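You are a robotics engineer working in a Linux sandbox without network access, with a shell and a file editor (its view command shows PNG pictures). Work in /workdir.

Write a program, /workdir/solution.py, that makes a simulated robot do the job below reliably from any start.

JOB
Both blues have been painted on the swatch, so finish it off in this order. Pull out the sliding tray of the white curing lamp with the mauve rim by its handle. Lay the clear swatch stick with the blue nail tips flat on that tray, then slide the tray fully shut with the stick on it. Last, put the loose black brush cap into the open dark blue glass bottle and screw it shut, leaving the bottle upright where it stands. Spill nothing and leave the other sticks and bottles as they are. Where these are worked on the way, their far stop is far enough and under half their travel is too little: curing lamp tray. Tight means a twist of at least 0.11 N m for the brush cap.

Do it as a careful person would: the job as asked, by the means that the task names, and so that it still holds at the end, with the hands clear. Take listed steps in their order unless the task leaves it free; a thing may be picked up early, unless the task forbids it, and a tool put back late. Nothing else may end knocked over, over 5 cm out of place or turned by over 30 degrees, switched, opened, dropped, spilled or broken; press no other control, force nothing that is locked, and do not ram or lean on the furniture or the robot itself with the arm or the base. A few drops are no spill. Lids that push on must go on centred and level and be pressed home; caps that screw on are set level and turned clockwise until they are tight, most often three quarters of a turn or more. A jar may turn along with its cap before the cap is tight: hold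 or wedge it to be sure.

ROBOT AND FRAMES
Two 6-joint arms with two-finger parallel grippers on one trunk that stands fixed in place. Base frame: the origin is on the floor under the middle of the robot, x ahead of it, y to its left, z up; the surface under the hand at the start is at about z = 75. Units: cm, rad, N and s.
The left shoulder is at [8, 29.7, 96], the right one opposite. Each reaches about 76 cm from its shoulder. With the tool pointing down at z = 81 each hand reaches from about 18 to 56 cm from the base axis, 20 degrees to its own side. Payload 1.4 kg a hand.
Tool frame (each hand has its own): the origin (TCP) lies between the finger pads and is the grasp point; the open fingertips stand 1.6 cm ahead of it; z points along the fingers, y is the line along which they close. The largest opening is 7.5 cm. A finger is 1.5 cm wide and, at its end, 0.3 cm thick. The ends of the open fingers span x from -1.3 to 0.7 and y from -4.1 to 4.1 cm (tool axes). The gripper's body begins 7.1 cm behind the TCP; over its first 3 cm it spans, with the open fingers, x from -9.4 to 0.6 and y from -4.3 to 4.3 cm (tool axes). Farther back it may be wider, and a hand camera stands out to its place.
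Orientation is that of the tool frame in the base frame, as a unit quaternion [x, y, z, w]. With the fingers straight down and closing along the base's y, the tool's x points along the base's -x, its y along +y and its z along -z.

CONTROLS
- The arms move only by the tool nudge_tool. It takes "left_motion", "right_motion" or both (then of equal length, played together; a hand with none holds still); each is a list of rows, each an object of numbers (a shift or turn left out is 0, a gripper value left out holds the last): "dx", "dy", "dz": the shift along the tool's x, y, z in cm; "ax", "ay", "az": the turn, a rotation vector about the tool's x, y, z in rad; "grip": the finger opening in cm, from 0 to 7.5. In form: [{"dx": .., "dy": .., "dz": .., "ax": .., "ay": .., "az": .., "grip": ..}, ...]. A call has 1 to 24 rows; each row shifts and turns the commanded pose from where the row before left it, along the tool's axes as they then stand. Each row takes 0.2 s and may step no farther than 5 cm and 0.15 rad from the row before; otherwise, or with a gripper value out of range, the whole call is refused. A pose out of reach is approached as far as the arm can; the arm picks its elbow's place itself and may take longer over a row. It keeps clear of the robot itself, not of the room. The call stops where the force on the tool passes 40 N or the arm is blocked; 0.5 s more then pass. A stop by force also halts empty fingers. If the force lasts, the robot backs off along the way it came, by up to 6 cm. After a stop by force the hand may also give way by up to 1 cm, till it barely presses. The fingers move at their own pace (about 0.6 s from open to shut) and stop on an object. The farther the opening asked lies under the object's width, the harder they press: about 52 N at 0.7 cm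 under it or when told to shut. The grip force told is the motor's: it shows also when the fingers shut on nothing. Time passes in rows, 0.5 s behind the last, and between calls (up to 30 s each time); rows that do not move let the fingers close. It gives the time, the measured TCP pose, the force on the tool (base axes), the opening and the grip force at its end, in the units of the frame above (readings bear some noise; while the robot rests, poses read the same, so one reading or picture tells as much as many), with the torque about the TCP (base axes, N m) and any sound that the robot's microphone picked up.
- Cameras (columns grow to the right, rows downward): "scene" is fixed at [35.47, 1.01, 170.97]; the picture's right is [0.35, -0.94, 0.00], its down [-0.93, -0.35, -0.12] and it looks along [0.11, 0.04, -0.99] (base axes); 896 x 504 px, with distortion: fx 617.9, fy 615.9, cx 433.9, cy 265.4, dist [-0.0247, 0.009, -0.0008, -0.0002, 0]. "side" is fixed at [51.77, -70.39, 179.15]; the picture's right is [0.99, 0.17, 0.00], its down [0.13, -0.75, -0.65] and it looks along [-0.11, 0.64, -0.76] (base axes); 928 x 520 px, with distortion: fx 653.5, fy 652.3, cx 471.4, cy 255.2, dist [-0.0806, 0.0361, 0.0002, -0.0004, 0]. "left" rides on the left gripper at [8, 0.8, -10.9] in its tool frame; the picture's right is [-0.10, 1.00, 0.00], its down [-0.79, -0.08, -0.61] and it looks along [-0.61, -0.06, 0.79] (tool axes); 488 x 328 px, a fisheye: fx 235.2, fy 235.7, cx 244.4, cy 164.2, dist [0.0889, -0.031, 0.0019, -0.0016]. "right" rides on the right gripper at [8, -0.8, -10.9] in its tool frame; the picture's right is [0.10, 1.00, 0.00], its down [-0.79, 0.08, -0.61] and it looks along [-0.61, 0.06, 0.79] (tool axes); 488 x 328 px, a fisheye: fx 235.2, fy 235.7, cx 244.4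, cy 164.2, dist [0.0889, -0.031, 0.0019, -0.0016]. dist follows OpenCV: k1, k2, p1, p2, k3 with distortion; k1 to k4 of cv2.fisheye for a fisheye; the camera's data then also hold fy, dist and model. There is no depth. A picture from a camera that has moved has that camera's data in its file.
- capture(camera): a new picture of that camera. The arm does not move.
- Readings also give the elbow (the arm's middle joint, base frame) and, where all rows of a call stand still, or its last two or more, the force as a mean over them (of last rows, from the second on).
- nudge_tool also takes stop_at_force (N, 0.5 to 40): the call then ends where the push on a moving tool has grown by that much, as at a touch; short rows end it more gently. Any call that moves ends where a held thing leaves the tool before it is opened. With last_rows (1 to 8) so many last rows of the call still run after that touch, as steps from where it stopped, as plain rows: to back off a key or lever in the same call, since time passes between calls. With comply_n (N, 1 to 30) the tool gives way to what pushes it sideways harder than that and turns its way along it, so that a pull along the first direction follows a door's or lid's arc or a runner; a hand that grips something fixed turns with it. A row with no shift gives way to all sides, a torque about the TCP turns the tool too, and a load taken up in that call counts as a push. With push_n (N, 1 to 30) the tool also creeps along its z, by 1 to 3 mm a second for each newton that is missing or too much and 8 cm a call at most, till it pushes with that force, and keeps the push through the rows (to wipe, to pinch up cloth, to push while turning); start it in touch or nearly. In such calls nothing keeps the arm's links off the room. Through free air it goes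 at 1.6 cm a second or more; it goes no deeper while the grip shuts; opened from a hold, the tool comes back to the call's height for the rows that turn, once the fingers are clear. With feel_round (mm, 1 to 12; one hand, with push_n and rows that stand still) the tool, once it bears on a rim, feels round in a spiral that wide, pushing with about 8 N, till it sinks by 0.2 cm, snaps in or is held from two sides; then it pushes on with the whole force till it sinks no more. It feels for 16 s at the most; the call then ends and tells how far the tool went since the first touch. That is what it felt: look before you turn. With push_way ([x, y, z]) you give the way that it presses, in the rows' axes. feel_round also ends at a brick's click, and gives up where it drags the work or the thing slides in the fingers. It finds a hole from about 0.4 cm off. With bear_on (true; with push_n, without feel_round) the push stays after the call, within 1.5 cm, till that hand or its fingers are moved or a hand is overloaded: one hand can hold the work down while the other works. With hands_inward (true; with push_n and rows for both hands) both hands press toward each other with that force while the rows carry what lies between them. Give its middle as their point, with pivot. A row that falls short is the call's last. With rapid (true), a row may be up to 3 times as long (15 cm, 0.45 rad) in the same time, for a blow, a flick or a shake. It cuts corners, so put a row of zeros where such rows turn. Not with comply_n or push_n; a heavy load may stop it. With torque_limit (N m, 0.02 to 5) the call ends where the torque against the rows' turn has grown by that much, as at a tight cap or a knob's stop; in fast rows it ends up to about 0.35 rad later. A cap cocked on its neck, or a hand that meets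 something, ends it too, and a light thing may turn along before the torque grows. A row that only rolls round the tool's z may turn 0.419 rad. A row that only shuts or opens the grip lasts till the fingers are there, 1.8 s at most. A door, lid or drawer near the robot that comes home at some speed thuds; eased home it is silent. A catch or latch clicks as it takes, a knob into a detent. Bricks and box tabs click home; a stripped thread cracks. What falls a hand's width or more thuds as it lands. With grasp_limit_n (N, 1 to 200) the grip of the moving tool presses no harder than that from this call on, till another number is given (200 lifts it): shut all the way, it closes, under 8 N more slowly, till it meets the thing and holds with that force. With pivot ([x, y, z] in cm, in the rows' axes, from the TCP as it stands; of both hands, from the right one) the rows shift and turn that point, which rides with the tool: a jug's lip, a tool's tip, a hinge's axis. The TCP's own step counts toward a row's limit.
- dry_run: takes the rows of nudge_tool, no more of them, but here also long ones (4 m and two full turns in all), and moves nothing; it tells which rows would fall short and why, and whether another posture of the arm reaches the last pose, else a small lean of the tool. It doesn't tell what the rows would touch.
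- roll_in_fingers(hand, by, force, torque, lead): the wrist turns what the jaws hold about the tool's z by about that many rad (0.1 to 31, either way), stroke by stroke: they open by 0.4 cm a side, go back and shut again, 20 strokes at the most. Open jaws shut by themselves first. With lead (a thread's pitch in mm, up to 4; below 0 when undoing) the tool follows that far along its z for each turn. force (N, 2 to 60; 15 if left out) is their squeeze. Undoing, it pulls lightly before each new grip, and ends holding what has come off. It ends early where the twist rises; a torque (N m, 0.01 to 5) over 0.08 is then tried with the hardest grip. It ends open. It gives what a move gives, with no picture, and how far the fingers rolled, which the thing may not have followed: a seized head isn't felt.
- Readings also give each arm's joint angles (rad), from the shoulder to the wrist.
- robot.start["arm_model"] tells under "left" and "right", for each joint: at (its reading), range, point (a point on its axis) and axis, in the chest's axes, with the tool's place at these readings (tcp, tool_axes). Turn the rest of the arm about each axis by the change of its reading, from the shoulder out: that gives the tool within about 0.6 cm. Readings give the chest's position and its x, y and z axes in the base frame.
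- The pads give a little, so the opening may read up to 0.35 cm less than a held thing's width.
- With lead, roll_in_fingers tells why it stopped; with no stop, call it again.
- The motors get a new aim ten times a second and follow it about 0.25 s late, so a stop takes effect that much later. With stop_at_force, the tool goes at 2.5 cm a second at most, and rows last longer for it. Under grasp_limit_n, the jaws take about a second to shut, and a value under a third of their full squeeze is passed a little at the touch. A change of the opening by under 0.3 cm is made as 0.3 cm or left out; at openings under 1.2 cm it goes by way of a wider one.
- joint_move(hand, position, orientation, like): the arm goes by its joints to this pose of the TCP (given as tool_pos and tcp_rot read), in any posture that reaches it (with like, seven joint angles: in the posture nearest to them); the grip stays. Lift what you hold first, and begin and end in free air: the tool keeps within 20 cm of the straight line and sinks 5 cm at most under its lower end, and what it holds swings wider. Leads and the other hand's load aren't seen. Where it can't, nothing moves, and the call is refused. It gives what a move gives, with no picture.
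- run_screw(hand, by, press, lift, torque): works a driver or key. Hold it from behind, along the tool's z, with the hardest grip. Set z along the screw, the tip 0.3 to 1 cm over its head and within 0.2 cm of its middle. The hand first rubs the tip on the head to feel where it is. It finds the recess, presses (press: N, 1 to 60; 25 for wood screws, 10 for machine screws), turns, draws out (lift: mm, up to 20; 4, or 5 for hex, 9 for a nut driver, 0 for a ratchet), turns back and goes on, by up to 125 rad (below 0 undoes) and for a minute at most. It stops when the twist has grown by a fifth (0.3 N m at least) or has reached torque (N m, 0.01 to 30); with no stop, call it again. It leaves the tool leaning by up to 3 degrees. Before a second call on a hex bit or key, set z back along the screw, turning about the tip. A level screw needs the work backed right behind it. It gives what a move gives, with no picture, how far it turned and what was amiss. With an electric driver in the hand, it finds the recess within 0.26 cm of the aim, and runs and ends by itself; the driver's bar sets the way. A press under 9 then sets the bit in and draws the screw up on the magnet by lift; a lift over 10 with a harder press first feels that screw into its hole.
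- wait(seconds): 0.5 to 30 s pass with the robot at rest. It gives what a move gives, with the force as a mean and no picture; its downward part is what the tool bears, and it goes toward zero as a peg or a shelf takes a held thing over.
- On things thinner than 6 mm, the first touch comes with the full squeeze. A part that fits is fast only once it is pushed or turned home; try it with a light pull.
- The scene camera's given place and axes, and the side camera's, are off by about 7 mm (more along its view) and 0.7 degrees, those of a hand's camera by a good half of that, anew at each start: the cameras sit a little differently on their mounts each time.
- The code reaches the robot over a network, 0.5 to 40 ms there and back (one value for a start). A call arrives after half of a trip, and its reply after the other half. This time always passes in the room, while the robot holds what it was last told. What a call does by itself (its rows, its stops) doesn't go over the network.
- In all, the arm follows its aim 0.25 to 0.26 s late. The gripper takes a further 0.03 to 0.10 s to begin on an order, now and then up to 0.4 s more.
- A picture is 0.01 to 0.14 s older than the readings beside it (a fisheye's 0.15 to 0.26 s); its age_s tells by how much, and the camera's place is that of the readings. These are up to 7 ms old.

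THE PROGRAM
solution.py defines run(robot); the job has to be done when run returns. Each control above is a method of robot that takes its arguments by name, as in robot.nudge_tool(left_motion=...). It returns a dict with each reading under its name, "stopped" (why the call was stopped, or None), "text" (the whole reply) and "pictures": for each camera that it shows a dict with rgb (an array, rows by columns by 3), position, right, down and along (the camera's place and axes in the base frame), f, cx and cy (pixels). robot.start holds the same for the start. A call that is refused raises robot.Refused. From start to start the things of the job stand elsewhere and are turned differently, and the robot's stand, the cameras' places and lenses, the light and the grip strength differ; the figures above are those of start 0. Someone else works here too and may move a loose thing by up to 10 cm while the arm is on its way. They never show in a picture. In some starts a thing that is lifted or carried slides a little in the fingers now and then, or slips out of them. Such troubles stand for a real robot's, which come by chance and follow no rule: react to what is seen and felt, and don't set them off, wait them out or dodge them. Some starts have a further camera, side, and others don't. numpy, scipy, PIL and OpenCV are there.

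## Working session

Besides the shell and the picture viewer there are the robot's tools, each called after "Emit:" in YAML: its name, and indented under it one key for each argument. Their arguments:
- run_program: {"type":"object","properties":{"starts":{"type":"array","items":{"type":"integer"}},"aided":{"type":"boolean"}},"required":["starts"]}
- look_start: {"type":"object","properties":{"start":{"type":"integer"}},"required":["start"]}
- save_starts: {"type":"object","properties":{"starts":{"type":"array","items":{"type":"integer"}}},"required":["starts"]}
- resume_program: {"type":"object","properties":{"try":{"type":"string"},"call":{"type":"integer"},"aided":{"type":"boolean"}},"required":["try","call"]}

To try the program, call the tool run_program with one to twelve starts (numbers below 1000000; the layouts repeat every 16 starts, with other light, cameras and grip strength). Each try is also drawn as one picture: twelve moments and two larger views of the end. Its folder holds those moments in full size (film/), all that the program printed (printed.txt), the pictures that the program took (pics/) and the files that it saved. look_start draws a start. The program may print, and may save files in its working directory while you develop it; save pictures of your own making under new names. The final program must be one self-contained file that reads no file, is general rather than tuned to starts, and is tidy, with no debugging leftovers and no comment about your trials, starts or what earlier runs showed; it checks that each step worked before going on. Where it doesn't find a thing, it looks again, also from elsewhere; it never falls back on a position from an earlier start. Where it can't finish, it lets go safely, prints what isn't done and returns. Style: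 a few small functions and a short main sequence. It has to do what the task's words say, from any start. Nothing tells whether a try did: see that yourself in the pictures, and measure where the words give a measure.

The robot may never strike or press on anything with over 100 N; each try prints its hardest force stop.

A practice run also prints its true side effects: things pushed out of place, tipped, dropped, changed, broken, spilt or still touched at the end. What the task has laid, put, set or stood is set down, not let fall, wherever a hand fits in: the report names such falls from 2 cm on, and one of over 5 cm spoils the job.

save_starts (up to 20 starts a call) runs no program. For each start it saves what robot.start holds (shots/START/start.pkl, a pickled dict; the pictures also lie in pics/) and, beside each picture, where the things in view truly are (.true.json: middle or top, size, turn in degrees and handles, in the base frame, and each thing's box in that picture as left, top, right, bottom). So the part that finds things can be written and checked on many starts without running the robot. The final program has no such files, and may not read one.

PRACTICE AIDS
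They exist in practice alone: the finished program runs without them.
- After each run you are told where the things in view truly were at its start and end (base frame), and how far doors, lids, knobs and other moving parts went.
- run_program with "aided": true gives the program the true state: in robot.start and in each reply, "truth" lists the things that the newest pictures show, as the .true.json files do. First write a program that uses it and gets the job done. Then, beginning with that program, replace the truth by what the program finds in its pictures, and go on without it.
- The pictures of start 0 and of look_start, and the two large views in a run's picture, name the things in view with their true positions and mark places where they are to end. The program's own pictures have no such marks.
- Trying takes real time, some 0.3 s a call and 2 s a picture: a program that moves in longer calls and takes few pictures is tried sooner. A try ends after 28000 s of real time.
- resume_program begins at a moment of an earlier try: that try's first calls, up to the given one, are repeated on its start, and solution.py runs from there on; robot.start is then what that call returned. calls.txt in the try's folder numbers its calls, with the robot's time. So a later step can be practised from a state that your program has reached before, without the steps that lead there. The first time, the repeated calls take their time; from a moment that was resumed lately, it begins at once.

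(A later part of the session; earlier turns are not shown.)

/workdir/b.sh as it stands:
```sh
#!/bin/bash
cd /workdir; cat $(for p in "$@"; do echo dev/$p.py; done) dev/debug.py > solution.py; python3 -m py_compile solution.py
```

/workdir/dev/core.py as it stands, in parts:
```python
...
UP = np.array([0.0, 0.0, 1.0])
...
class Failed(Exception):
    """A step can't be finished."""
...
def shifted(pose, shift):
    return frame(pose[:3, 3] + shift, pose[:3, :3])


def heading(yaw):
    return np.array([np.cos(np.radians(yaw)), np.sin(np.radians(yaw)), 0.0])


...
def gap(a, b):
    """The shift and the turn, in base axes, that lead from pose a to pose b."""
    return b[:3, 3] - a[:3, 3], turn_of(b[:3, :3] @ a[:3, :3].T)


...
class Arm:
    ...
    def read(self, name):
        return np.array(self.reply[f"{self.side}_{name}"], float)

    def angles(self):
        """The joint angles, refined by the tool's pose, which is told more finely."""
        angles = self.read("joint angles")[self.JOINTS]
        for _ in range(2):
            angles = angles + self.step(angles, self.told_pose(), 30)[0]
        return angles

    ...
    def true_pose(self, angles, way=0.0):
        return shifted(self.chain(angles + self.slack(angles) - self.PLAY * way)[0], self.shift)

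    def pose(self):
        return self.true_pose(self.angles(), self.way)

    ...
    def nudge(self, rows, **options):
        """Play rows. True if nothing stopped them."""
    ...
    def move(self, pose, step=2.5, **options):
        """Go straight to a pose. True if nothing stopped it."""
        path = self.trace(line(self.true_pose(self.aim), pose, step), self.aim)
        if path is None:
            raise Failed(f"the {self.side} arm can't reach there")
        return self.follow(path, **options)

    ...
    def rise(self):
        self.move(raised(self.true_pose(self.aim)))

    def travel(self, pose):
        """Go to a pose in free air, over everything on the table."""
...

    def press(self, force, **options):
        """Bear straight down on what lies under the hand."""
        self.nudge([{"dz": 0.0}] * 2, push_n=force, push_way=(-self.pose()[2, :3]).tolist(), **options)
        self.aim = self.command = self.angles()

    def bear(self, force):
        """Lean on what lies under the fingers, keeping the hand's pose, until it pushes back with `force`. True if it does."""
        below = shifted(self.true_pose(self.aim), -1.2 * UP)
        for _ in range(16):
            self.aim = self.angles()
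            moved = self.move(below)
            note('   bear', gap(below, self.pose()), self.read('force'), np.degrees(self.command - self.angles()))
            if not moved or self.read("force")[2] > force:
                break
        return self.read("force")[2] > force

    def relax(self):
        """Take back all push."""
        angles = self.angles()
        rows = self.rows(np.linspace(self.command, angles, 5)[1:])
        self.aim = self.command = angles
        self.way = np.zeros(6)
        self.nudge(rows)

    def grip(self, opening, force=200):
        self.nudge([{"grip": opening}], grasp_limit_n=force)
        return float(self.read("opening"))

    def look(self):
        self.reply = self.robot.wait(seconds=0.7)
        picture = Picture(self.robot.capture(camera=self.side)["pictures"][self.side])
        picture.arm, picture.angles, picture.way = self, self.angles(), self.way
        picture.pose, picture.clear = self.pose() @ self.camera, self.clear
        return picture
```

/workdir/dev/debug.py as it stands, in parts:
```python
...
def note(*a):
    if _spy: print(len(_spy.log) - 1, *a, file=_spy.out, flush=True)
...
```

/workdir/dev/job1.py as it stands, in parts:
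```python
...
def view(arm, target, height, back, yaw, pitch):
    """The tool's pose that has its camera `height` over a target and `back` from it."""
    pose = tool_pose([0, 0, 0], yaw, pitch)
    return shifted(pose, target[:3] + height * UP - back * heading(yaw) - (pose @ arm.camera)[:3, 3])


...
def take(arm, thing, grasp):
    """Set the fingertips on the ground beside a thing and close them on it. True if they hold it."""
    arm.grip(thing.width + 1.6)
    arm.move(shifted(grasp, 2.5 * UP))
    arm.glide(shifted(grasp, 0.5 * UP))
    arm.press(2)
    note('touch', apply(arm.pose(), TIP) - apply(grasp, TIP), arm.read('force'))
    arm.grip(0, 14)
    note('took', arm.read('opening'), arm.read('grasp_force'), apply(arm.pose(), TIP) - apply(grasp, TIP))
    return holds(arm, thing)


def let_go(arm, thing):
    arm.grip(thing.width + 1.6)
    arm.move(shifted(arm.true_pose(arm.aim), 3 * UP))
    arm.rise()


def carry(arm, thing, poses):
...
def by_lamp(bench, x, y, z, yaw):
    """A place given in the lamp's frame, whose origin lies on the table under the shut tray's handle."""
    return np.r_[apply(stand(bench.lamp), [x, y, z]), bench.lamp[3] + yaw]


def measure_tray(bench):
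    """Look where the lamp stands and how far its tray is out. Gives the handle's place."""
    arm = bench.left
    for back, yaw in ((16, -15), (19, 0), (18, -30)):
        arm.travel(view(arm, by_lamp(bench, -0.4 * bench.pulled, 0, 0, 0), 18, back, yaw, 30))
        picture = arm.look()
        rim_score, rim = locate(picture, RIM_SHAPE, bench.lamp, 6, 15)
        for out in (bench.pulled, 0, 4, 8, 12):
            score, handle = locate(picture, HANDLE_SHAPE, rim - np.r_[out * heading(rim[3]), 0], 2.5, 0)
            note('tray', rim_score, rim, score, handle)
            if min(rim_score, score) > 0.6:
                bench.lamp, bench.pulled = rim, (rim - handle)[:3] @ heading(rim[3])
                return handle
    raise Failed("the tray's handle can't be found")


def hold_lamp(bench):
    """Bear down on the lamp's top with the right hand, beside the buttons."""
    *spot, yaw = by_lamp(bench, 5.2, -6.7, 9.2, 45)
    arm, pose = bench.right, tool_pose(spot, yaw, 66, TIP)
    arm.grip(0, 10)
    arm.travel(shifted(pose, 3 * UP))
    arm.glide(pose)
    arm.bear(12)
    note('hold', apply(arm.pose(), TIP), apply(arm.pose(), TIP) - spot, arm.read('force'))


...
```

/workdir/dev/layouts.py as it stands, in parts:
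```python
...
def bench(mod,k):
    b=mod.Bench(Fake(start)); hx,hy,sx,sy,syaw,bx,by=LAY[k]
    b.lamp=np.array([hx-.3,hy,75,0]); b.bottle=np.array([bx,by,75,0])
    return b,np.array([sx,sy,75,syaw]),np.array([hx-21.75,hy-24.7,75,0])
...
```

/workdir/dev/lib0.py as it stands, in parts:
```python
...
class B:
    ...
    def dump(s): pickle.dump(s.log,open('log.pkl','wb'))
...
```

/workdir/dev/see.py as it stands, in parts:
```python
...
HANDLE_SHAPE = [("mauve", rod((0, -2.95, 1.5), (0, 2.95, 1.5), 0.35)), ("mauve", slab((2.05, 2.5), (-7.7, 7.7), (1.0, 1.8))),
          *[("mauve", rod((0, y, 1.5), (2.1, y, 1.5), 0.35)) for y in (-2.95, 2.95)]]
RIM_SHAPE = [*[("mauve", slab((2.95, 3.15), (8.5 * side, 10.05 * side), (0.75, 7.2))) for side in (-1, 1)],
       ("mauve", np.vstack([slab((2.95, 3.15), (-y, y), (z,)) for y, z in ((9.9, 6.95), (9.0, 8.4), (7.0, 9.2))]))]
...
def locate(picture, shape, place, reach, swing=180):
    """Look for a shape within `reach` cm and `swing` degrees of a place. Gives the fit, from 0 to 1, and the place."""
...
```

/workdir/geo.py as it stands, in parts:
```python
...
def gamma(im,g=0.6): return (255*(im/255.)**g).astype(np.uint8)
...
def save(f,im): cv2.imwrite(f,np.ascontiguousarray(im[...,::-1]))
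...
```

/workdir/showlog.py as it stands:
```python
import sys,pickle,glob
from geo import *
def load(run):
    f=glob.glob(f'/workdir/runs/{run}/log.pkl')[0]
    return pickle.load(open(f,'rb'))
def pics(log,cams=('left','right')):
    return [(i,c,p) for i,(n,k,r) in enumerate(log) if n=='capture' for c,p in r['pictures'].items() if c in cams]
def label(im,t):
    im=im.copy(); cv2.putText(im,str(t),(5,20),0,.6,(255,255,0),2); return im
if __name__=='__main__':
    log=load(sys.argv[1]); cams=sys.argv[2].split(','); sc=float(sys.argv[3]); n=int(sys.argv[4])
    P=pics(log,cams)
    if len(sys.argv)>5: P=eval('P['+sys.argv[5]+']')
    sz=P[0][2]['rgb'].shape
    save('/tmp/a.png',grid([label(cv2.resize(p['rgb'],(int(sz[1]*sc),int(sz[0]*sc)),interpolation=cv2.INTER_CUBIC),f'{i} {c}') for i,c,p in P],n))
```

View /tmp/b.png

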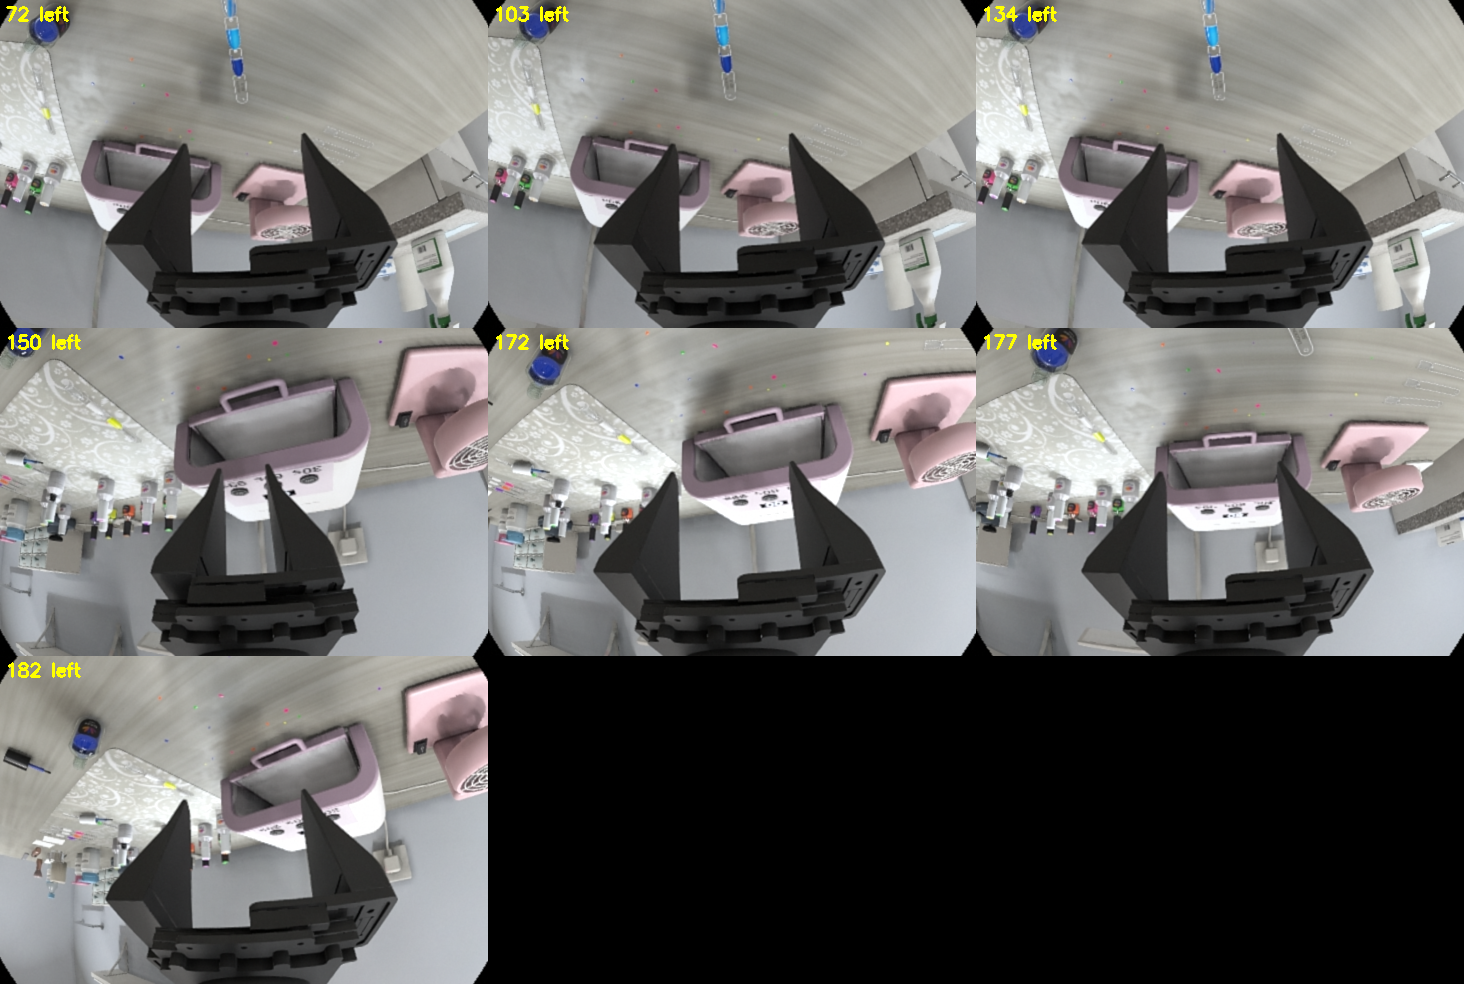

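View /tmp/a.png

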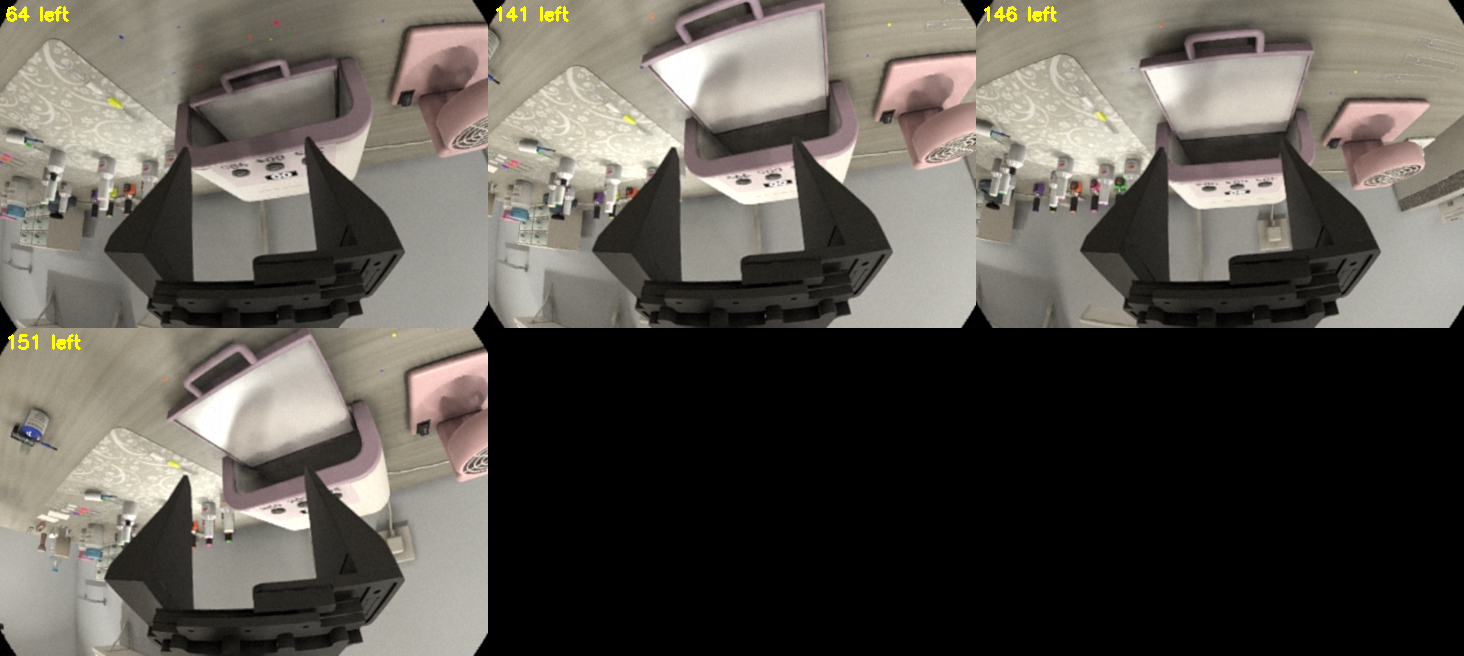

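```bash
cd /workdir && python3 - <<'E'
s=open('dev/core.py').read()
a=s.index('    def press(self'); b=s.index('    def relax(self')
s=s[:a]+'''    def press(self, force, **options):
        """Sink straight down until what lies under the hand pushes back with `force`."""
        self.nudge([{"dz": 0.0}] * 9, push_n=force, push_way=(-self.pose()[2, :3]).tolist(), **options)
        self.aim = self.command = self.angles()

    def bear(self, force):
        """Lean on what lies under the fingers, keeping the hand's pose, until it pushes back with `force`. True if it does."""
        start = self.true_pose(self.aim)
        for _ in range(14):
            self.aim = self.angles()
            moved = self.move(shifted(start, (self.pose()[2, 3] - start[2, 3] - 1.5) * UP))
            note('   bear', gap(start, self.pose()), self.read('force'), np.degrees(self.command - self.angles()))
            if not moved or self.read("force")[2] > force or self.pose()[2, 3] < start[2, 3] - 2.5:
                break
        return self.read("force")[2] > force

'''+s[b:]
open('dev/core.py','w').write(s)
s=open('dev/job1.py').read()
a=s.index('def measure_tray'); b=s.index('def hold_lamp')
s=s[:a]+'''def sight(arm, name, shape, places, reach):
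    """Look at a part of the lamp from in front, at each place where it may be. Gives its place."""
    for yaw, place in product((-15, 0, -30), places):
        arm.travel(view(arm, place, 20, 15, place[3] + yaw, 34))
        score, seen = locate(arm.look(), shape, place, reach, 10)
        note('sight', name, score, seen)
        if score > 0.63:
            return seen
    raise Failed(f"the {name} can't be found")


def measure_tray(bench):
    """Look where the lamp stands and how far its tray is out. Gives the handle's place."""
    bench.lamp = sight(bench.left, "lamp's rim", RIM_SHAPE, [bench.lamp, by_lamp(bench, -6, 0, 0, 0)], 4)
    handle = sight(bench.left, "tray's handle", HANDLE_SHAPE, [by_lamp(bench, -out, 0, 0, 0) for out in (bench.pulled, 6, 0, 12)], 3.5)
    bench.lamp[3] = handle[3]
    bench.pulled = (bench.lamp - handle)[:3] @ heading(handle[3])
    note('pulled', bench.pulled)
    return handle


'''+s[b:]
s=s.replace('''    arm.move(shifted(arm.true_pose(arm.aim), 3 * UP))
    arm.rise()
''','''    arm.move(shifted(arm.true_pose(arm.aim), 3 * UP))
    arm.rise()
    arm.grip(7.5)
''')
s=s.replace("arm.press(2)","arm.press(3)")
open('dev/job1.py','w').write(s)
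E
./b.sh core calib see bench job1 e7
```

```text
(no output)
```

Emit:
run_program:
  starts: [0,9]
  aided: true

```text
start 0: the program ran to its end; ended at 349 s after 277 calls; force stops 0; side effects: none; picture: runs/017_start0/film.png
truly, at the start (base frame, cm): curing lamp tray middle [70.7, 14.5, 76.2], slid to 0.0 (shut 0.0, open 12.5); blue swatch stick middle [45.8, 19.4, 75.2], turned -151.0 degrees; curing lamp bed top [72.0, 14.5, 76.2], turned -90.0 degrees; blue polish bottle middle [46.3, 1.4, 77.6], turned -166.0 degrees; brush cap middle [41.7, -10.2, 75.9], turned -90.0 degrees; practice tip stick middle [51.3, 40.3, 75.2], turned -90.0 degrees; practice tip stick middle [54.4, 40.2, 75.2], turned -92.0 degrees; practice tip stick middle [57.5, 39.0, 75.2], turned -89.0 degrees; thirty second button middle [67.5, 18.1, 84.3], slid to -0.0 (shut 0.0, open 0.2); sixty second button middle [67.5, 14.5, 84.3], slid to -0.0 (shut 0.0, open 0.2); dryer fan middle [67.6, 37.5, 83.2], turned to -0.0 degrees (shut 0.0, open 360.0); ninety-nine second button middle [67.5, 10.9, 84.3], slid to -0.0 (shut 0.0, open 0.2); yellow swatch stick middle [59.5, -2.4, 75.3], turned 179.0 degrees; nail dryer middle [68.0, 37.5, 79.9], turned -90.0 degrees; brush cap middle [57.8, -22.4, 76.0], turned -47.0 degrees; green swatch stick middle [58.1, -26.3, 75.3], turned -177.0 degrees
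truly, at the end (base frame, cm): curing lamp tray middle [72.7, 14.0, 76.2], slid to -0.0 (shut 0.0, open 12.5); blue swatch stick middle [36.7, 28.5, 75.2], turned 111.0 degrees; curing lamp bed top [74.0, 14.1, 76.2], turned -87.0 degrees; blue polish bottle middle [46.3, 1.4, 77.6], turned -166.0 degrees; sixty second button middle [69.5, 13.8, 84.3], slid to -0.0 (shut 0.0, open 0.2); thirty second button middle [69.3, 17.4, 84.3], slid to -0.0 (shut 0.0, open 0.2); ninety-nine second button middle [69.7, 10.2, 84.3], slid to -0.0 (shut 0.0, open 0.2); gel curing lamp middle [75.0, 14.1, 79.6], turned -87.0 degrees; yellow swatch stick middle [59.5, -2.4, 75.3], turned 179.0 degrees; dryer switch middle [72.4, 31.7, 76.8], turned to -12.0 degrees (shut -12.0, open 12.0); orange gel bottle middle [76.5, -4.5, 77.7], turned -102.0 degrees; brush cap middle [76.5, -4.5, 79.3], turned -102.0 degrees; practice tip stick middle [57.5, 39.0, 75.2], turned -89.0 degrees; dryer fan middle [67.6, 37.5, 83.2], turned to -0.0 degrees (shut 0.0, open 360.0); nail dryer middle [68.0, 37.5, 79.9], turned -90.0 degrees; practice tip stick middle [54.4, 40.2, 75.2], turned -92.0 degrees
truly, parts that move: curing lamp tray slides from 0 (shut) to 125 (open) mm: 0 at the start, 0 to 0 on the way, -0 at the end; thirty second button slides from 0 (shut) to 2 (open) mm: -0 at the start, -0 to -0 on the way, -0 at the end; sixty second button slides from 0 (shut) to 2 (open) mm: -0 at the start, -0 to -0 on the way, -0 at the end; dryer fan turns from 0 (shut) to 360 (open) degrees: -0 at the start, -0 to -0 on the way, -0 at the end; ninety-nine second button slides from 0 (shut) to 2 (open) mm: -0 at the start, -0 to -0 on the way, -0 at the end; dryer switch turns from -12 (shut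) to 12 (open) degrees: -12 at the start, -12 to -12 on the way, -12 at the end
Traceback (most recent call last):
  File "solution.py", line 866, in run
    try: _run(_spy)
         ~~~~^^^^^^
  File "solution.py", line 825, in run
    open_tray(b); lampstate(b,'opened')
    ~~~~~~~~~^^^
  File "solution.py", line 809, in open_tray
    move_tray(bench, PULL)
    ~~~~~~~~~^^^^^^^^^^^^^
  File "solution.py", line 787, in move_tray
    raise Failed("the tray doesn't slide all the way")
<run_path>.Failed: the tray doesn't slide all the way

start 9: the program ran to its end; ended at 363 s after 293 calls; force stops 0; side effects: cure lamp was pushed out of place; picture: runs/017_start9/film.png
truly, at the start (base frame, cm): curing lamp tray middle [65.7, 9.5, 76.2], slid to 0.0 (shut 0.0, open 12.5); blue swatch stick middle [23.9, 11.5, 75.2], turned 34.0 degrees; blue polish bottle middle [35.9, -10.5, 77.6], turned -10.0 degrees; brush cap middle [36.7, -15.2, 75.9], turned -90.0 degrees; yellow swatch stick middle [54.5, -7.4, 75.3], turned 179.0 degrees; practice tip stick middle [46.3, 35.3, 75.2], turned -90.0 degrees; thirty second button middle [62.5, 13.1, 84.3], slid to -0.0 (shut 0.0, open 0.2); sixty second button middle [62.5, 9.5, 84.3], slid to -0.0 (shut 0.0, open 0.2); practice tip stick middle [49.4, 35.2, 75.2], turned -92.0 degrees; ninety-nine second button middle [62.5, 5.9, 84.3], slid to -0.0 (shut 0.0, open 0.2); brush cap middle [52.8, -27.4, 76.0], turned -47.0 degrees; practice tip stick middle [52.5, 34.0, 75.2], turned -89.0 degrees; green swatch stick middle [53.1, -31.3, 75.3], turned -177.0 degrees; dryer fan middle [62.6, 32.5, 83.2], turned to -0.0 degrees (shut 0.0, open 360.0); nail dryer middle [63.0, 32.5, 79.9], turned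 -90.0 degrees; blue gel bottle middle [60.4, -28.9, 77.7], turned -4.0 degrees
truly, at the end (base frame, cm): curing lamp tray middle [43.4, 10.5, 76.2], slid to 10.14 (shut 0.0, open 12.5); blue swatch stick middle [23.9, 11.5, 75.2], turned 34.0 degrees; curing lamp bed top [44.6, 10.7, 76.2], turned -82.0 degrees; blue polish bottle middle [35.9, -10.5, 77.6], turned -10.0 degrees; ninety-nine second button middle [50.7, 8.0, 84.3], slid to -0.0 (shut 0.0, open 0.2); sixty second button middle [50.2, 11.6, 84.3], slid to -0.0 (shut 0.0, open 0.2); thirty second button middle [49.7, 15.1, 84.3], slid to -0.0 (shut 0.0, open 0.2); brush cap middle [36.7, -15.2, 75.9], turned -90.0 degrees; gel curing lamp middle [55.7, 12.4, 79.6], turned -82.0 degrees; yellow swatch stick middle [54.5, -7.4, 75.3], turned 179.0 degrees; practice tip stick middle [46.3, 35.3, 75.2], turned -90.0 degrees; practice tip stick middle [49.4, 35.2, 75.2], turned -92.0 degrees; practice tip stick middle [52.5, 34.0, 75.2], turned -89.0 degrees; dryer fan middle [62.6, 32.5, 83.2], turned to 0.0 degrees (shut 0.0, open 360.0); pink swatch stick middle [52.8, -42.2, 75.3], turned -179.0 degrees; orange swatch stick middle [53.2, -45.3, 75.3], turned 178.0 degrees
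truly, parts that move: curing lamp tray slides from 0 (shut) to 125 (open) mm: 0 at the start, 0 to 101.8 on the way, 101.4 at the end; thirty second button slides from 0 (shut) to 2 (open) mm: -0 at the start, -0 to -0 on the way, -0 at the end; sixty second button slides from 0 (shut) to 2 (open) mm: -0 at the start, -0 to -0 on the way, -0 at the end; ninety-nine second button slides from 0 (shut) to 2 (open) mm: -0 at the start, -0 to -0 on the way, -0 at the end; dryer fan turns from 0 (shut) to 360 (open) degrees: -0 at the start, -0 to -0 on the way, 0 at the end; dryer switch turns from -12 (shut) to 12 (open) degrees: -12 at the start, -12 to -12 on the way, -12 at the end
Traceback (most recent call last):
  File "solution.py", line 866, in run
    try: _run(_spy)
         ~~~~^^^^^^
  File "solution.py", line 825, in run
    open_tray(b); lampstate(b,'opened')
    ~~~~~~~~~^^^
  File "solution.py", line 809, in open_tray
    move_tray(bench, PULL)
    ~~~~~~~~~^^^^^^^^^^^^^
  File "solution.py", line 787, in move_tray
    raise Failed("the tray doesn't slide all the way")
<run_path>.Failed: the tray doesn't slide all the way
```

```bash
cd /workdir && grep -v 'calib\|glide\|bear' runs/017_start0/notes.txt | cut -c1-170; echo; grep -v 'calib\|glide\|bear' runs/017_start9/notes.txt | cut -c1-190; grep -B18 -m1 ' handle 0\| handle [1-9]' runs/017_start0/notes.txt;  grep bear runs/017_start9/notes.txt | cut -c1-150 | head -30
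```

```text
52 find lamp (0.8702852129936218, array([61.09, 14.34, 75.  ,  0.5 ]))
52 find bottle (0.8543735146522522, array([45.66,  1.17, 75.  ,  0.  ]))
52 find swatch stick (0.6, None)
59 find swatch stick (0.874744176864624, array([  45.38,   19.25,   75.  , -151.  ]))
59 find swatch stick (0.6, None)
66 find swatch stick (0.8756146430969238, array([  45.38,   19.25,   75.  , -151.  ]))
72 approach swatch stick 0.8474502563476562 [  45.42   19.33   75.   -151.  ] [  45.38   19.25   75.   -151.  ]
79 touch [ 0.03 -0.18 -0.16] [-4.5  1.3  7.2]
80 took 1.0 17.3 [ 0.56 -0.09 -0.2 ]
89 laid [ 0.42 -0.   -0.01] [-0.6  0.2  3.4]
93 find swatch stick (0.6, None)
100 find swatch stick (0.8824571967124939, array([ 36.25,  28.25,  75.  , 110.5 ]))
105 sight lamp's rim 0.8257278800010681 [60.8  14.38 75.    1.  ]
110 sight tray's handle 0.7050716876983643 [61.09 14.46 75.    0.  ]
110 pulled -0.28999999999999915
125 handle 6.16
136 STOP nudge_tool stopped in row 1 (left hand): the held thing left the tool; the commanded pose is now the measured one
136 hold [66.47  7.95 84.32] [0.47 0.27 0.12] [0.3 0.2 0. ]
151    LAMP most -0.0 [[62.3, 13.9, 76.5]] [-1.0, -0.03, 0.0]
151 holder [66.47  7.93 84.3 ] [-0.1 -1.  -0.1]
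158    LAMP all -0.0 [[62.3, 13.9, 76.5]] [-1.0, -0.03, 0.0]
171 sight lamp's rim 0.8153634071350098 [61.17 13.73 75.    3.  ]
176 sight tray's handle 0.023658474907279015 [52.69 10.85 75.   -7.  ]
181 sight tray's handle 0.28538385033607483 [58.68  9.92 75.   -7.  ]
186 sight tray's handle 0.7038639783859253 [61.38 13.85 75.    2.5 ]
186 pulled -0.21503445301603127
201 STOP nudge_tool stopped in row 1 (left hand): the held thing left the tool; the commanded pose is now the measured one
201 handle 0.0
208 sight lamp's rim 0.8225288391113281 [61.71 13.45 75.    4.  ]
213 sight tray's handle 0.028499893844127655 [53.24 11.36 75.   -6.  ]
218 sight tray's handle 0.27653026580810547 [59.22  9.53 75.   -6.  ]
223 sight tray's handle 0.6934046745300293 [61.92 13.62 75.    3.  ]
223 pulled -0.2186093148597618
238 STOP nudge_tool stopped in row 1 (left hand): the held thing left the tool; the commanded pose is now the measured one
238 handle 0.0
245 sight lamp's rim 0.8069543242454529 [62.29 13.17 75.    5.  ]
250 sight tray's handle 0.030884502455592155 [53.84 12.87 75.   -5.  ]
255 sight tray's handle 0.26289135217666626 [59.81  9.15 75.   -5.  ]
260 sight tray's handle 0.7056626677513123 [62.42 13.25 75.    4.5 ]
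260 pulled -0.1358759810435368
275 handle 0.0

52 find lamp (0.864465594291687, array([56.24, 10.2 , 75.  ,  0.  ]))
52 find bottle (0.904334306716919, array([35.54, -9.71, 75.  ,  0.  ]))
52 find swatch stick (0.6, None)
59 find swatch stick (0.8459557294845581, array([23.33, 12.29, 75.  , 34.  ]))
64 sight lamp's rim 0.7915544509887695 [56.16 10.46 75.    1.  ]
69 sight tray's handle 0.6981151700019836 [56.33 10.54 75.    1.  ]
69 pulled -0.17137030069157091
84 handle 6.49
102 STOP nudge_tool stopped in row 1 (right hand): the arm was blocked; the commanded pose is now the measured one
102 hold [62.68  4.42 84.81] [1.2  0.57 0.61] [-1.7 -0.2  1.6]
117    LAMP most 1.27 [[46.5, 10.0, 76.5]] [-1.0, -0.02, 0.0]
117 holder [62.42  4.3  84.29] [-2. -1.  1.]
124    LAMP all 2.34 [[45.0, 10.0, 76.5]] [-1.0, -0.02, 0.0]
137 sight lamp's rim 0.49053022265434265 [51.28 18.5  75.    5.5 ]
142 sight lamp's rim 0.8478201627731323 [46.8  11.03 75.    1.5 ]
147 sight tray's handle 0.0012839736882597208 [38.31 12.96 75.   11.5 ]
152 sight tray's handle 0.8004302978515625 [44.46 11.04 75.    2.5 ]
152 pulled 2.3351543840966373
167 handle 6.49
192 hold [52.56  4.8  84.05] [ 0.27  0.24 -0.15] [-0.7 -0.4  3.1]
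203 STOP nudge_tool stopped in row 1 (left hand): the held thing left the tool; the commanded pose is now the measured one
204    LAMP most 7.97 [[37.5, 9.3, 76.5]] [-0.99, -0.12, 0.0]
204 holder [52.58  4.85 84.16] [ 0.8  0.2 -0.3]
205 STOP nudge_tool stopped in row 1 (left hand): the held thing left the tool; the commanded pose is now the measured one
206    LAMP all 7.97 [[37.5, 9.3, 76.5]] [-0.99, -0.12, 0.0]
220 sight lamp's rim 0.8926792740821838 [44.7  11.29 75.    6.5 ]
225 sight tray's handle 0.7302064299583435 [37.08 10.31 75.    7.5 ]
225 pulled 7.685359484925691
240 handle 6.49
253 hold [51.08  5.55 84.05] [ 0.35  0.22 -0.15] [-2.3 -1.   4. ]
258    LAMP most 9.17 [[35.3, 9.3, 76.7]] [-0.99, -0.14, 0.01]
258 holder [51.12  5.62 84.14] [-0.4 -0.9  4.1]
266    LAMP all 10.18 [[34.2, 9.2, 76.5]] [-0.99, -0.15, 0.0]
280 sight lamp's rim 0.8921302556991577 [43.95 11.71 75.    8.5 ]
285 sight tray's handle 0.7165346145629883 [34.29 10.27 75.    9.  ]
285 pulled 9.76356412594112
291 handle 0.0
66 find swatch stick (0.8756146430969238, array([  45.38,   19.25,   75.  , -151.  ]))
72 approach swatch stick 0.8474502563476562 [  45.42   19.33   75.   -151.  ] [  45.38   19.25   75.   -151.  ]
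75    glide [-0.2  -0.03 -0.31] [-1.5  0.2  2. ]
76    glide [0.36 0.04 0.72] [-0.4  0.1  1.3]
77    glide [ 1.22 -0.96  0.7 ] [ 2.8 -2.5  0.1]
78    glide [-0.25 -0.83  0.16] [-0.7  0.4  1.8]
79 touch [ 0.03 -0.18 -0.16] [-4.5  1.3  7.2]
80 took 1.0 17.3 [ 0.56 -0.09 -0.2 ]
83    glide [-0.21  0.24 -2.05] [-2.9 -0.1  1.9]
84    glide [ 1.84 -0.26 -1.14] [-0.1  0.4  2.2]
85    glide [ 0.88 -0.44 -0.2 ] [ 0.2 -0.9  2. ]
86    glide [-0.29 -0.33 -0.29] [0.  0.5 1.2]
87    glide [0.2  0.23 0.4 ] [-1.1  0.3  1.7]
88    glide [ 1.12 -0.51  0.95] [-3.5  0.1  2.8]
89 laid [ 0.42 -0.   -0.01] [-0.6  0.2  3.4]
93 find swatch stick (0.6, None)
100 find swatch stick (0.8824571967124939, array([ 36.25,  28.25,  75.  , 110.5 ]))
105 sight lamp's rim 0.8257278800010681 [60.8  14.38 75.    1.  ]
110 sight tray's handle 0.7050716876983643 [61.09 14.46 75.    0.  ]
95    bear (array([ 0.34,  0.19, -0.27]), array([ 0.01, -0.03,  0.  ])) [-1.   0.5  4.1] [-0.1   1.38  0.15  0.39 -0.08 -0.06]
96    bear (array([ 0.52,  0.13, -0.35]), array([ 0.01, -0.03, -0.01])) [-2.2 -0.7  4.9] [-0.08  2.23  0.4   1.61  0.21  0.26]
97    bear (array([ 0.57,  0.42, -0.47]), array([ 0.03, -0.04,  0.01])) [-2.9 -1.1  4.9] [0.01 2.49 0.56 4.16 0.4  0.06]
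98    bear (array([ 0.74,  0.26, -0.55]), array([ 0.02, -0.05, -0.01])) [-4.8 -1.1  6.4] [-0.01  2.87  0.79  6.31  0.63 -0.37]
99    bear (array([ 0.56,  0.47, -0.6 ]), array([ 0.02, -0.04,  0.01])) [-2.2 -0.3  5.5] [-0.17  3.25  1.4   7.65  0.51  0.01]
100    bear (array([ 0.72,  0.18, -0.73]), array([ 0.02, -0.04, -0.  ])) [-1.5 -0.5  7.5] [-0.01  3.64  1.99  8.85  1.34  0.45]
101    bear (array([ 0.73,  0.21, -0.82]), array([ 0.02, -0.04, -0.01])) [ 0.7 -0.3 10.1] [0.17 4.07 2.63 9.94 1.11 0.3 ]
102    bear (array([1.13, 0.53, 0.49]), array([ 0.04, -0.08,  0.  ])) [-1.7 -0.2  1.6] [0. 0. 0. 0. 0. 0.]
179    bear (array([ 0.34,  0.07, -0.16]), array([ 0.01, -0.02, -0.01])) [-0.3  0.3  3.8] [ 0.05  1.65  0.66 -3.51  0.33 -0.33]
180    bear (array([ 0.31,  0.12, -0.16]), array([ 0.01, -0.02, -0.  ])) [ 0.5 -0.4  3.3] [-0.16  3.31  0.84 -4.23 -0.85 -0.01]
181    bear (array([ 0.32,  0.12, -0.16]), array([ 0.01, -0.02, -0.01])) [1.8 1.7 1. ] [-0.29  4.9   0.85 -4.46 -1.27  0.04]
182    bear (array([ 0.29,  0.17, -0.18]), array([ 0.01, -0.02, -0.  ])) [0.  0.6 2.8] [-0.35  6.45  0.9  -4.71 -1.7  -0.13]
183    bear (array([ 0.27,  0.2 , -0.18]), array([ 0.01, -0.02, -0.  ])) [ 0.2 -0.2  3. ] [-0.5   8.04  0.94 -4.99 -2.12 -0.18]
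184    bear (array([ 0.24,  0.23, -0.18]), array([ 0.01, -0.02, -0.  ])) [0.  0.  2.5] [-0.62  9.62  0.99 -5.26 -2.54 -0.23]
185    bear (array([ 0.25,  0.23, -0.18]), array([ 0.01, -0.02, -0.  ])) [0.4 0.  2. ] [-0.69 11.18  0.97 -5.37 -3.   -0.34]
186    bear (array([ 0.24,  0.23, -0.19]), array([ 0.01, -0.02, -0.  ])) [-0.7 -0.2  1.9] [-0.77 12.74  0.94 -5.48 -3.46 -0.58]
187    bear (array([ 0.24,  0.23, -0.19]), array([ 0.01, -0.02, -0.  ])) [-0.7 -0.4  2.9] [-0.84 14.31  0.9  -5.6  -3.92 -0.82]
188    bear (array([ 0.24,  0.23, -0.19]), array([ 0.01, -0.02, -0.  ])) [-0.3  0.4  2.9] [-0.89 15.89  0.89 -5.78 -4.3  -0.86]
189    bear (array([ 0.24,  0.23, -0.19]), array([ 0.01, -0.02, -0.  ])) [-0.8  0.2  3. ] [-0.95 17.47  0.94 -5.96 -4.68 -0.84]
190    bear (array([ 0.24,  0.23, -0.18]), array([ 0.01, -0.02, -0.  ])) [-0.3  0.1  2.2] [-1.01 19.04  0.99 -6.13 -5.07 -0.82]
191    bear (array([ 0.24,  0.23, -0.18]), array([ 0.01, -0.02, -0.  ])) [1.2 0.6 2.3] [-1.06 20.6   1.01 -6.3  -5.45 -0.8 ]
192    bear (array([ 0.24,  0.23, -0.18]), array([ 0.01, -0.02, -0.  ])) [-0.7 -0.4  3.1] [-1.12 22.17  1.02 -6.46 -5.83 -0.78]
247    bear (array([0.12, 0.01, 4.49]), array([ 0.  ,  0.  , -0.01])) [-6.4 -3.3  0.1] [-1.41 21.43  2.57 -6.54 -6.19 -1.46]
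248    bear (array([-0.1 ,  0.01,  3.2 ]), array([ 0.01, -0.01, -0.  ])) [2.  0.9 3.2] [-1.42 21.73  2.95 -6.61 -6.21 -1.57]
249    bear (array([-0.15, -0.02,  1.73]), array([-0.01,  0.  ,  0.  ])) [-0.5 -1.   0.7] [-1.58 21.91  2.97 -7.45 -6.09 -1.32]
250    bear (array([-0.07, -0.16,  0.39]), array([ 0., -0., -0.])) [1.4 0.7 0.9] [-1.43 22.28  2.31 -7.05 -5.74 -0.99]
251    bear (array([ 0.03, -0.16, -0.87]), array([ 0.,  0., -0.])) [-2.2 -0.8  2.7] [-1.1  22.68  2.12 -7.42 -5.48 -1.17]
252    bear (array([ 0.01, -0.16, -2.37]), array([-0., -0., -0.])) [-0.2 -0.3  2.2] [-1.06 22.76  1.83 -7.47 -5.39 -1.08]
253    bear (array([ 0.32,  0.2 , -2.7 ]), array([ 0.02, -0.03,  0.  ])) [-2.3 -1.   4. ] [-1.19 23.59  1.47 -5.94 -5.72 -0.75]
```

View /workdir/runs/017_start0/film.png

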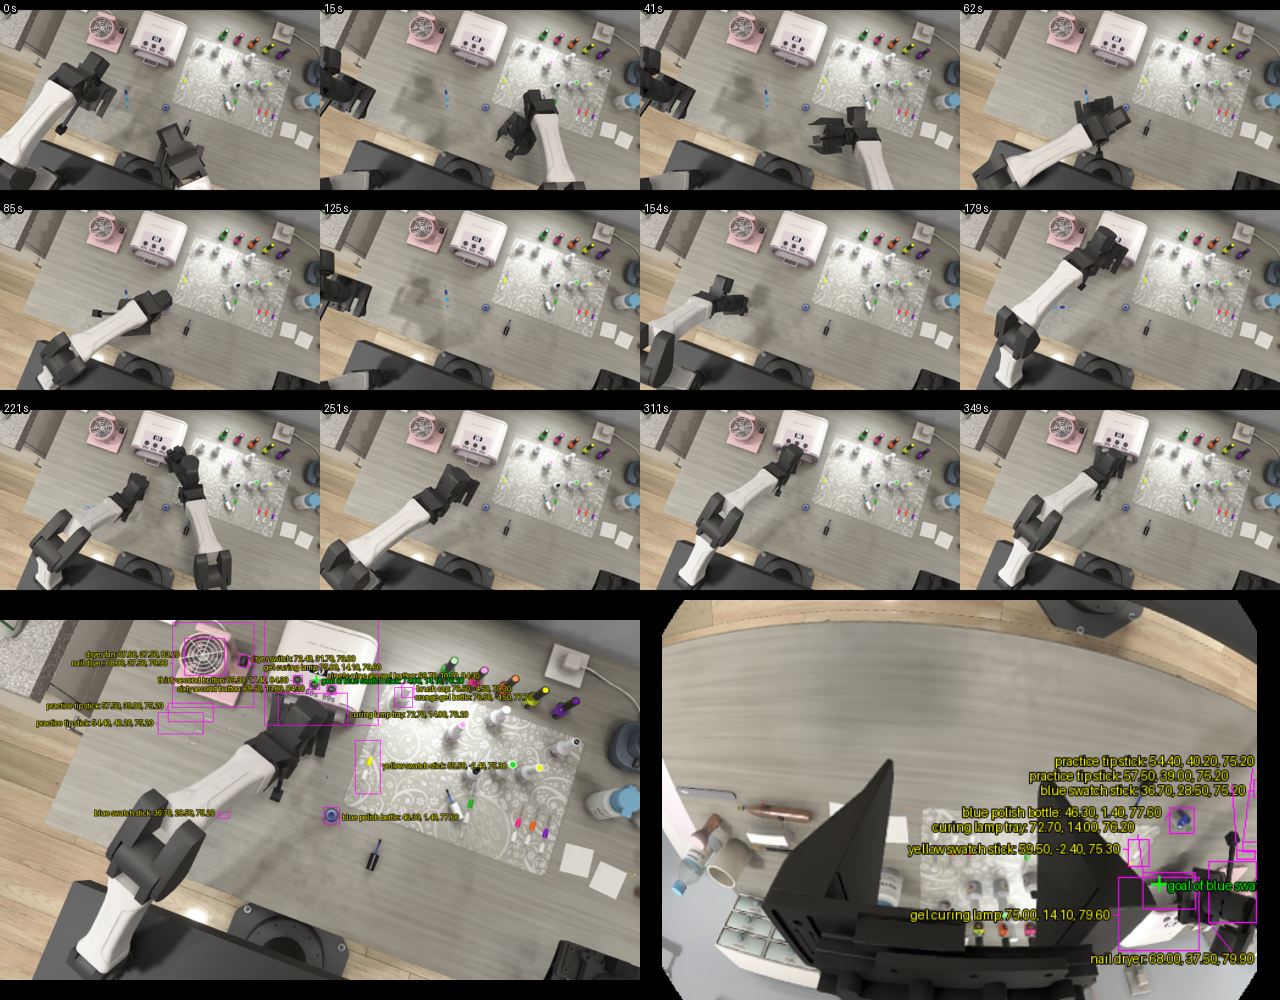

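```bash
cd /workdir && sed -n '108,140p' runs/017_start0/calls.txt | cut -c1-150; grep -A16 '^110 pulled' runs/017_start0/notes.txt; cat > solution.py <<'E'
import pickle
def run(robot):
    print(list(robot.start))
    log=[('start',{},robot.start)]
    for c in('left','side'):
        log.append(('capture',{'camera':c},robot.capture(camera=c)))
    r=robot.nudge_tool(left_motion=[{'grip':0}],grasp_limit_n=40); print(r['left_opening'])
    log.append(('capture',{'camera':'left'},robot.capture(camera='left')))
    pickle.dump(log,open('log.pkl','wb'))
E
```

```text
108 178.8 s nudge_tool
109 180.0 s wait
110 180.0 s capture
111 181.2 s nudge_tool
112 182.9 s nudge_tool
113 184.2 s nudge_tool
114 184.9 s nudge_tool
115 185.7 s nudge_tool
116 186.4 s nudge_tool
117 187.1 s nudge_tool
118 187.9 s nudge_tool
119 188.6 s nudge_tool
120 189.3 s nudge_tool
121 190.1 s nudge_tool
122 190.8 s nudge_tool
123 191.5 s nudge_tool
124 192.2 s nudge_tool
125 193.3 s nudge_tool
126 198.5 s nudge_tool
127 199.2 s nudge_tool
128 203.6 s nudge_tool
129 204.7 s nudge_tool
130 205.4 s nudge_tool
131 206.1 s nudge_tool
132 206.9 s nudge_tool
133 207.6 s nudge_tool
134 208.3 s nudge_tool
135 209.1 s nudge_tool
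136 210.9 s nudge_tool
137 211.6 s nudge_tool
138 212.3 s nudge_tool
139 213.1 s nudge_tool
140 213.8 s nudge_tool
110 pulled -0.28999999999999915
114    glide [-0.    0.14  0.42] [ 1.5 -0.7 -1. ]
115    glide [-1.93 -1.64  0.56] [-4.6  1.3  0.9]
116    glide [-0.03 -2.79  0.83] [-5.4  1.9  1.3]
117    glide [-0.75 -0.69  0.26] [-5.3  1.6  1.9]
118    glide [ 0.   -1.64  0.05] [-6.9  1.6  1.4]
119    glide [-0.85 -2.16  0.05] [-7.   1.1  2.1]
120    glide [-0.02 -0.73  1.13] [-3.6  1.   1.3]
121    glide [-0.66 -1.26 -0.05] [-8.1  3.8  2.9]
122    glide [-0.38 -0.44  0.73] [-6.1  2.5  1.2]
123    glide [-0.15 -1.08  0.32] [-9.7  2.   3.2]
124    glide [-1.48  0.12 -1.13] [-6.1  2.1  1.7]
125 handle 6.16
130    glide [-0.54  0.31 -2.72] [-9.3 -5.3  0.5]
131    glide [1.53 0.5  2.85] [3.3 2.2 1.9]
132    glide [ 0.31 -0.96  1.6 ] [3.1 2.  1.7]
133    glide [-0.02  0.43  2.4 ] [-0.5  1.   2.5]
```

Emit:
resume_program:
  try: "017_start0"
  call: 124
  aided: true

```text
start 0: the program ran to its end; ended at 194 s after 4 calls; force stops 0; side effects: cure tray is still touched; picture: runs/018_start0/film.png
truly, at the start (base frame, cm): curing lamp tray middle [70.7, 14.5, 76.2], slid to 0.0 (shut 0.0, open 12.5); blue swatch stick middle [45.8, 19.4, 75.2], turned -151.0 degrees; curing lamp bed top [72.0, 14.5, 76.2], turned -90.0 degrees; blue polish bottle middle [46.3, 1.4, 77.6], turned -166.0 degrees; brush cap middle [41.7, -10.2, 75.9], turned -90.0 degrees; practice tip stick middle [51.3, 40.3, 75.2], turned -90.0 degrees; practice tip stick middle [54.4, 40.2, 75.2], turned -92.0 degrees; practice tip stick middle [57.5, 39.0, 75.2], turned -89.0 degrees; thirty second button middle [67.5, 18.1, 84.3], slid to -0.0 (shut 0.0, open 0.2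); sixty second button middle [67.5, 14.5, 84.3], slid to -0.0 (shut 0.0, open 0.2); dryer fan middle [67.6, 37.5, 83.2], turned to -0.0 degrees (shut 0.0, open 360.0); ninety-nine second button middle [67.5, 10.9, 84.3], slid to -0.0 (shut 0.0, open 0.2); yellow swatch stick middle [59.5, -2.4, 75.3], turned 179.0 degrees; nail dryer middle [68.0, 37.5, 79.9], turned -90.0 degrees; brush cap middle [57.8, -22.4, 76.0], turned -47.0 degrees; green swatch stick middle [58.1, -26.3, 75.3], turned -177.0 degrees
truly, at the end (base frame, cm): curing lamp tray middle [70.8, 14.5, 76.2], slid to 0.0 (shut 0.0, open 12.5); blue swatch stick middle [36.7, 28.5, 75.2], turned 111.0 degrees; curing lamp bed top [72.0, 14.5, 76.2], turned -90.0 degrees; blue polish bottle middle [46.3, 1.4, 77.6], turned -166.0 degrees; sixty second button middle [67.5, 14.5, 84.3], slid to -0.0 (shut 0.0, open 0.2); thirty second button middle [67.5, 18.1, 84.3], slid to -0.0 (shut 0.0, open 0.2); ninety-nine second button middle [67.6, 10.9, 84.3], slid to -0.0 (shut 0.0, open 0.2); gel curing lamp middle [73.0, 14.5, 79.6], turned -90.0 degrees; yellow swatch stick middle [59.5, -2.4, 75.3], turned 179.0 degrees; dryer switch middle [72.4, 31.7, 76.8], turned to -12.0 degrees (shut -12.0, open 12.0); practice tip stick middle [57.5, 39.0, 75.2], turned -89.0 degrees; nail dryer middle [68.0, 37.5, 79.9], turned -90.0 degrees; dryer fan middle [67.6, 37.5, 83.2], turned to -0.0 degrees (shut 0.0, open 360.0); orange gel bottle middle [76.5, -4.5, 77.7], turned -102.0 degrees; practice tip stick middle [54.4, 40.2, 75.2], turned -92.0 degrees; brush cap middle [76.5, -4.5, 79.3], turned -102.0 degrees
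truly, parts that move: curing lamp tray slides from 0 (shut) to 125 (open) mm: 0 at the start, 0 to 0 on the way, 0 at the end; thirty second button slides from 0 (shut) to 2 (open) mm: -0 at the start, -0 to -0 on the way, -0 at the end; sixty second button slides from 0 (shut) to 2 (open) mm: -0 at the start, -0 to -0 on the way, -0 at the end; dryer fan turns from 0 (shut) to 360 (open) degrees: -0 at the start, -0 to -0 on the way, -0 at the end; ninety-nine second button slides from 0 (shut) to 2 (open) mm: -0 at the start, -0 to -0 on the way, -0 at the end; dryer switch turns from -12 (shut) to 12 (open) degrees: -12 at the start, -12 to -12 on the way, -12 at the end
['stopped', 'text', 'time', 'left_tool_pos', 'left_tcp_rot', 'left_force', 'left_wrist_torque', 'left_opening', 'left_grasp_force', 'left_joint angles', 'left_elbow', 'right_tool_pos', 'right_tcp_rot', 'right_force', 'right_wrist_torque', 'right_opening', 'right_grasp_force', 'right_joint angles', 'right_elbow', "left joints allow a turn about the tool's z of", 'chest position', 'chest axes', 'truth', 'pictures', 'arm_model']
2.56
```

```bash
cd /workdir && python3 - <<'E'
from showlog import *
L=load('018_start0')
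a=L[1][2]['pictures']['left']['rgb']; b=L[3][2]['pictures']['left']['rgb']; s=L[2][2]['pictures']['side']['rgb']
z=lambda im:cv2.resize(gamma(im[60:260,110:400],.7),None,fx=3,fy=3,interpolation=cv2.INTER_CUBIC)
save('/tmp/a.png',np.hstack([z(a),z(b)]))
E
```

```text
(no output)
```

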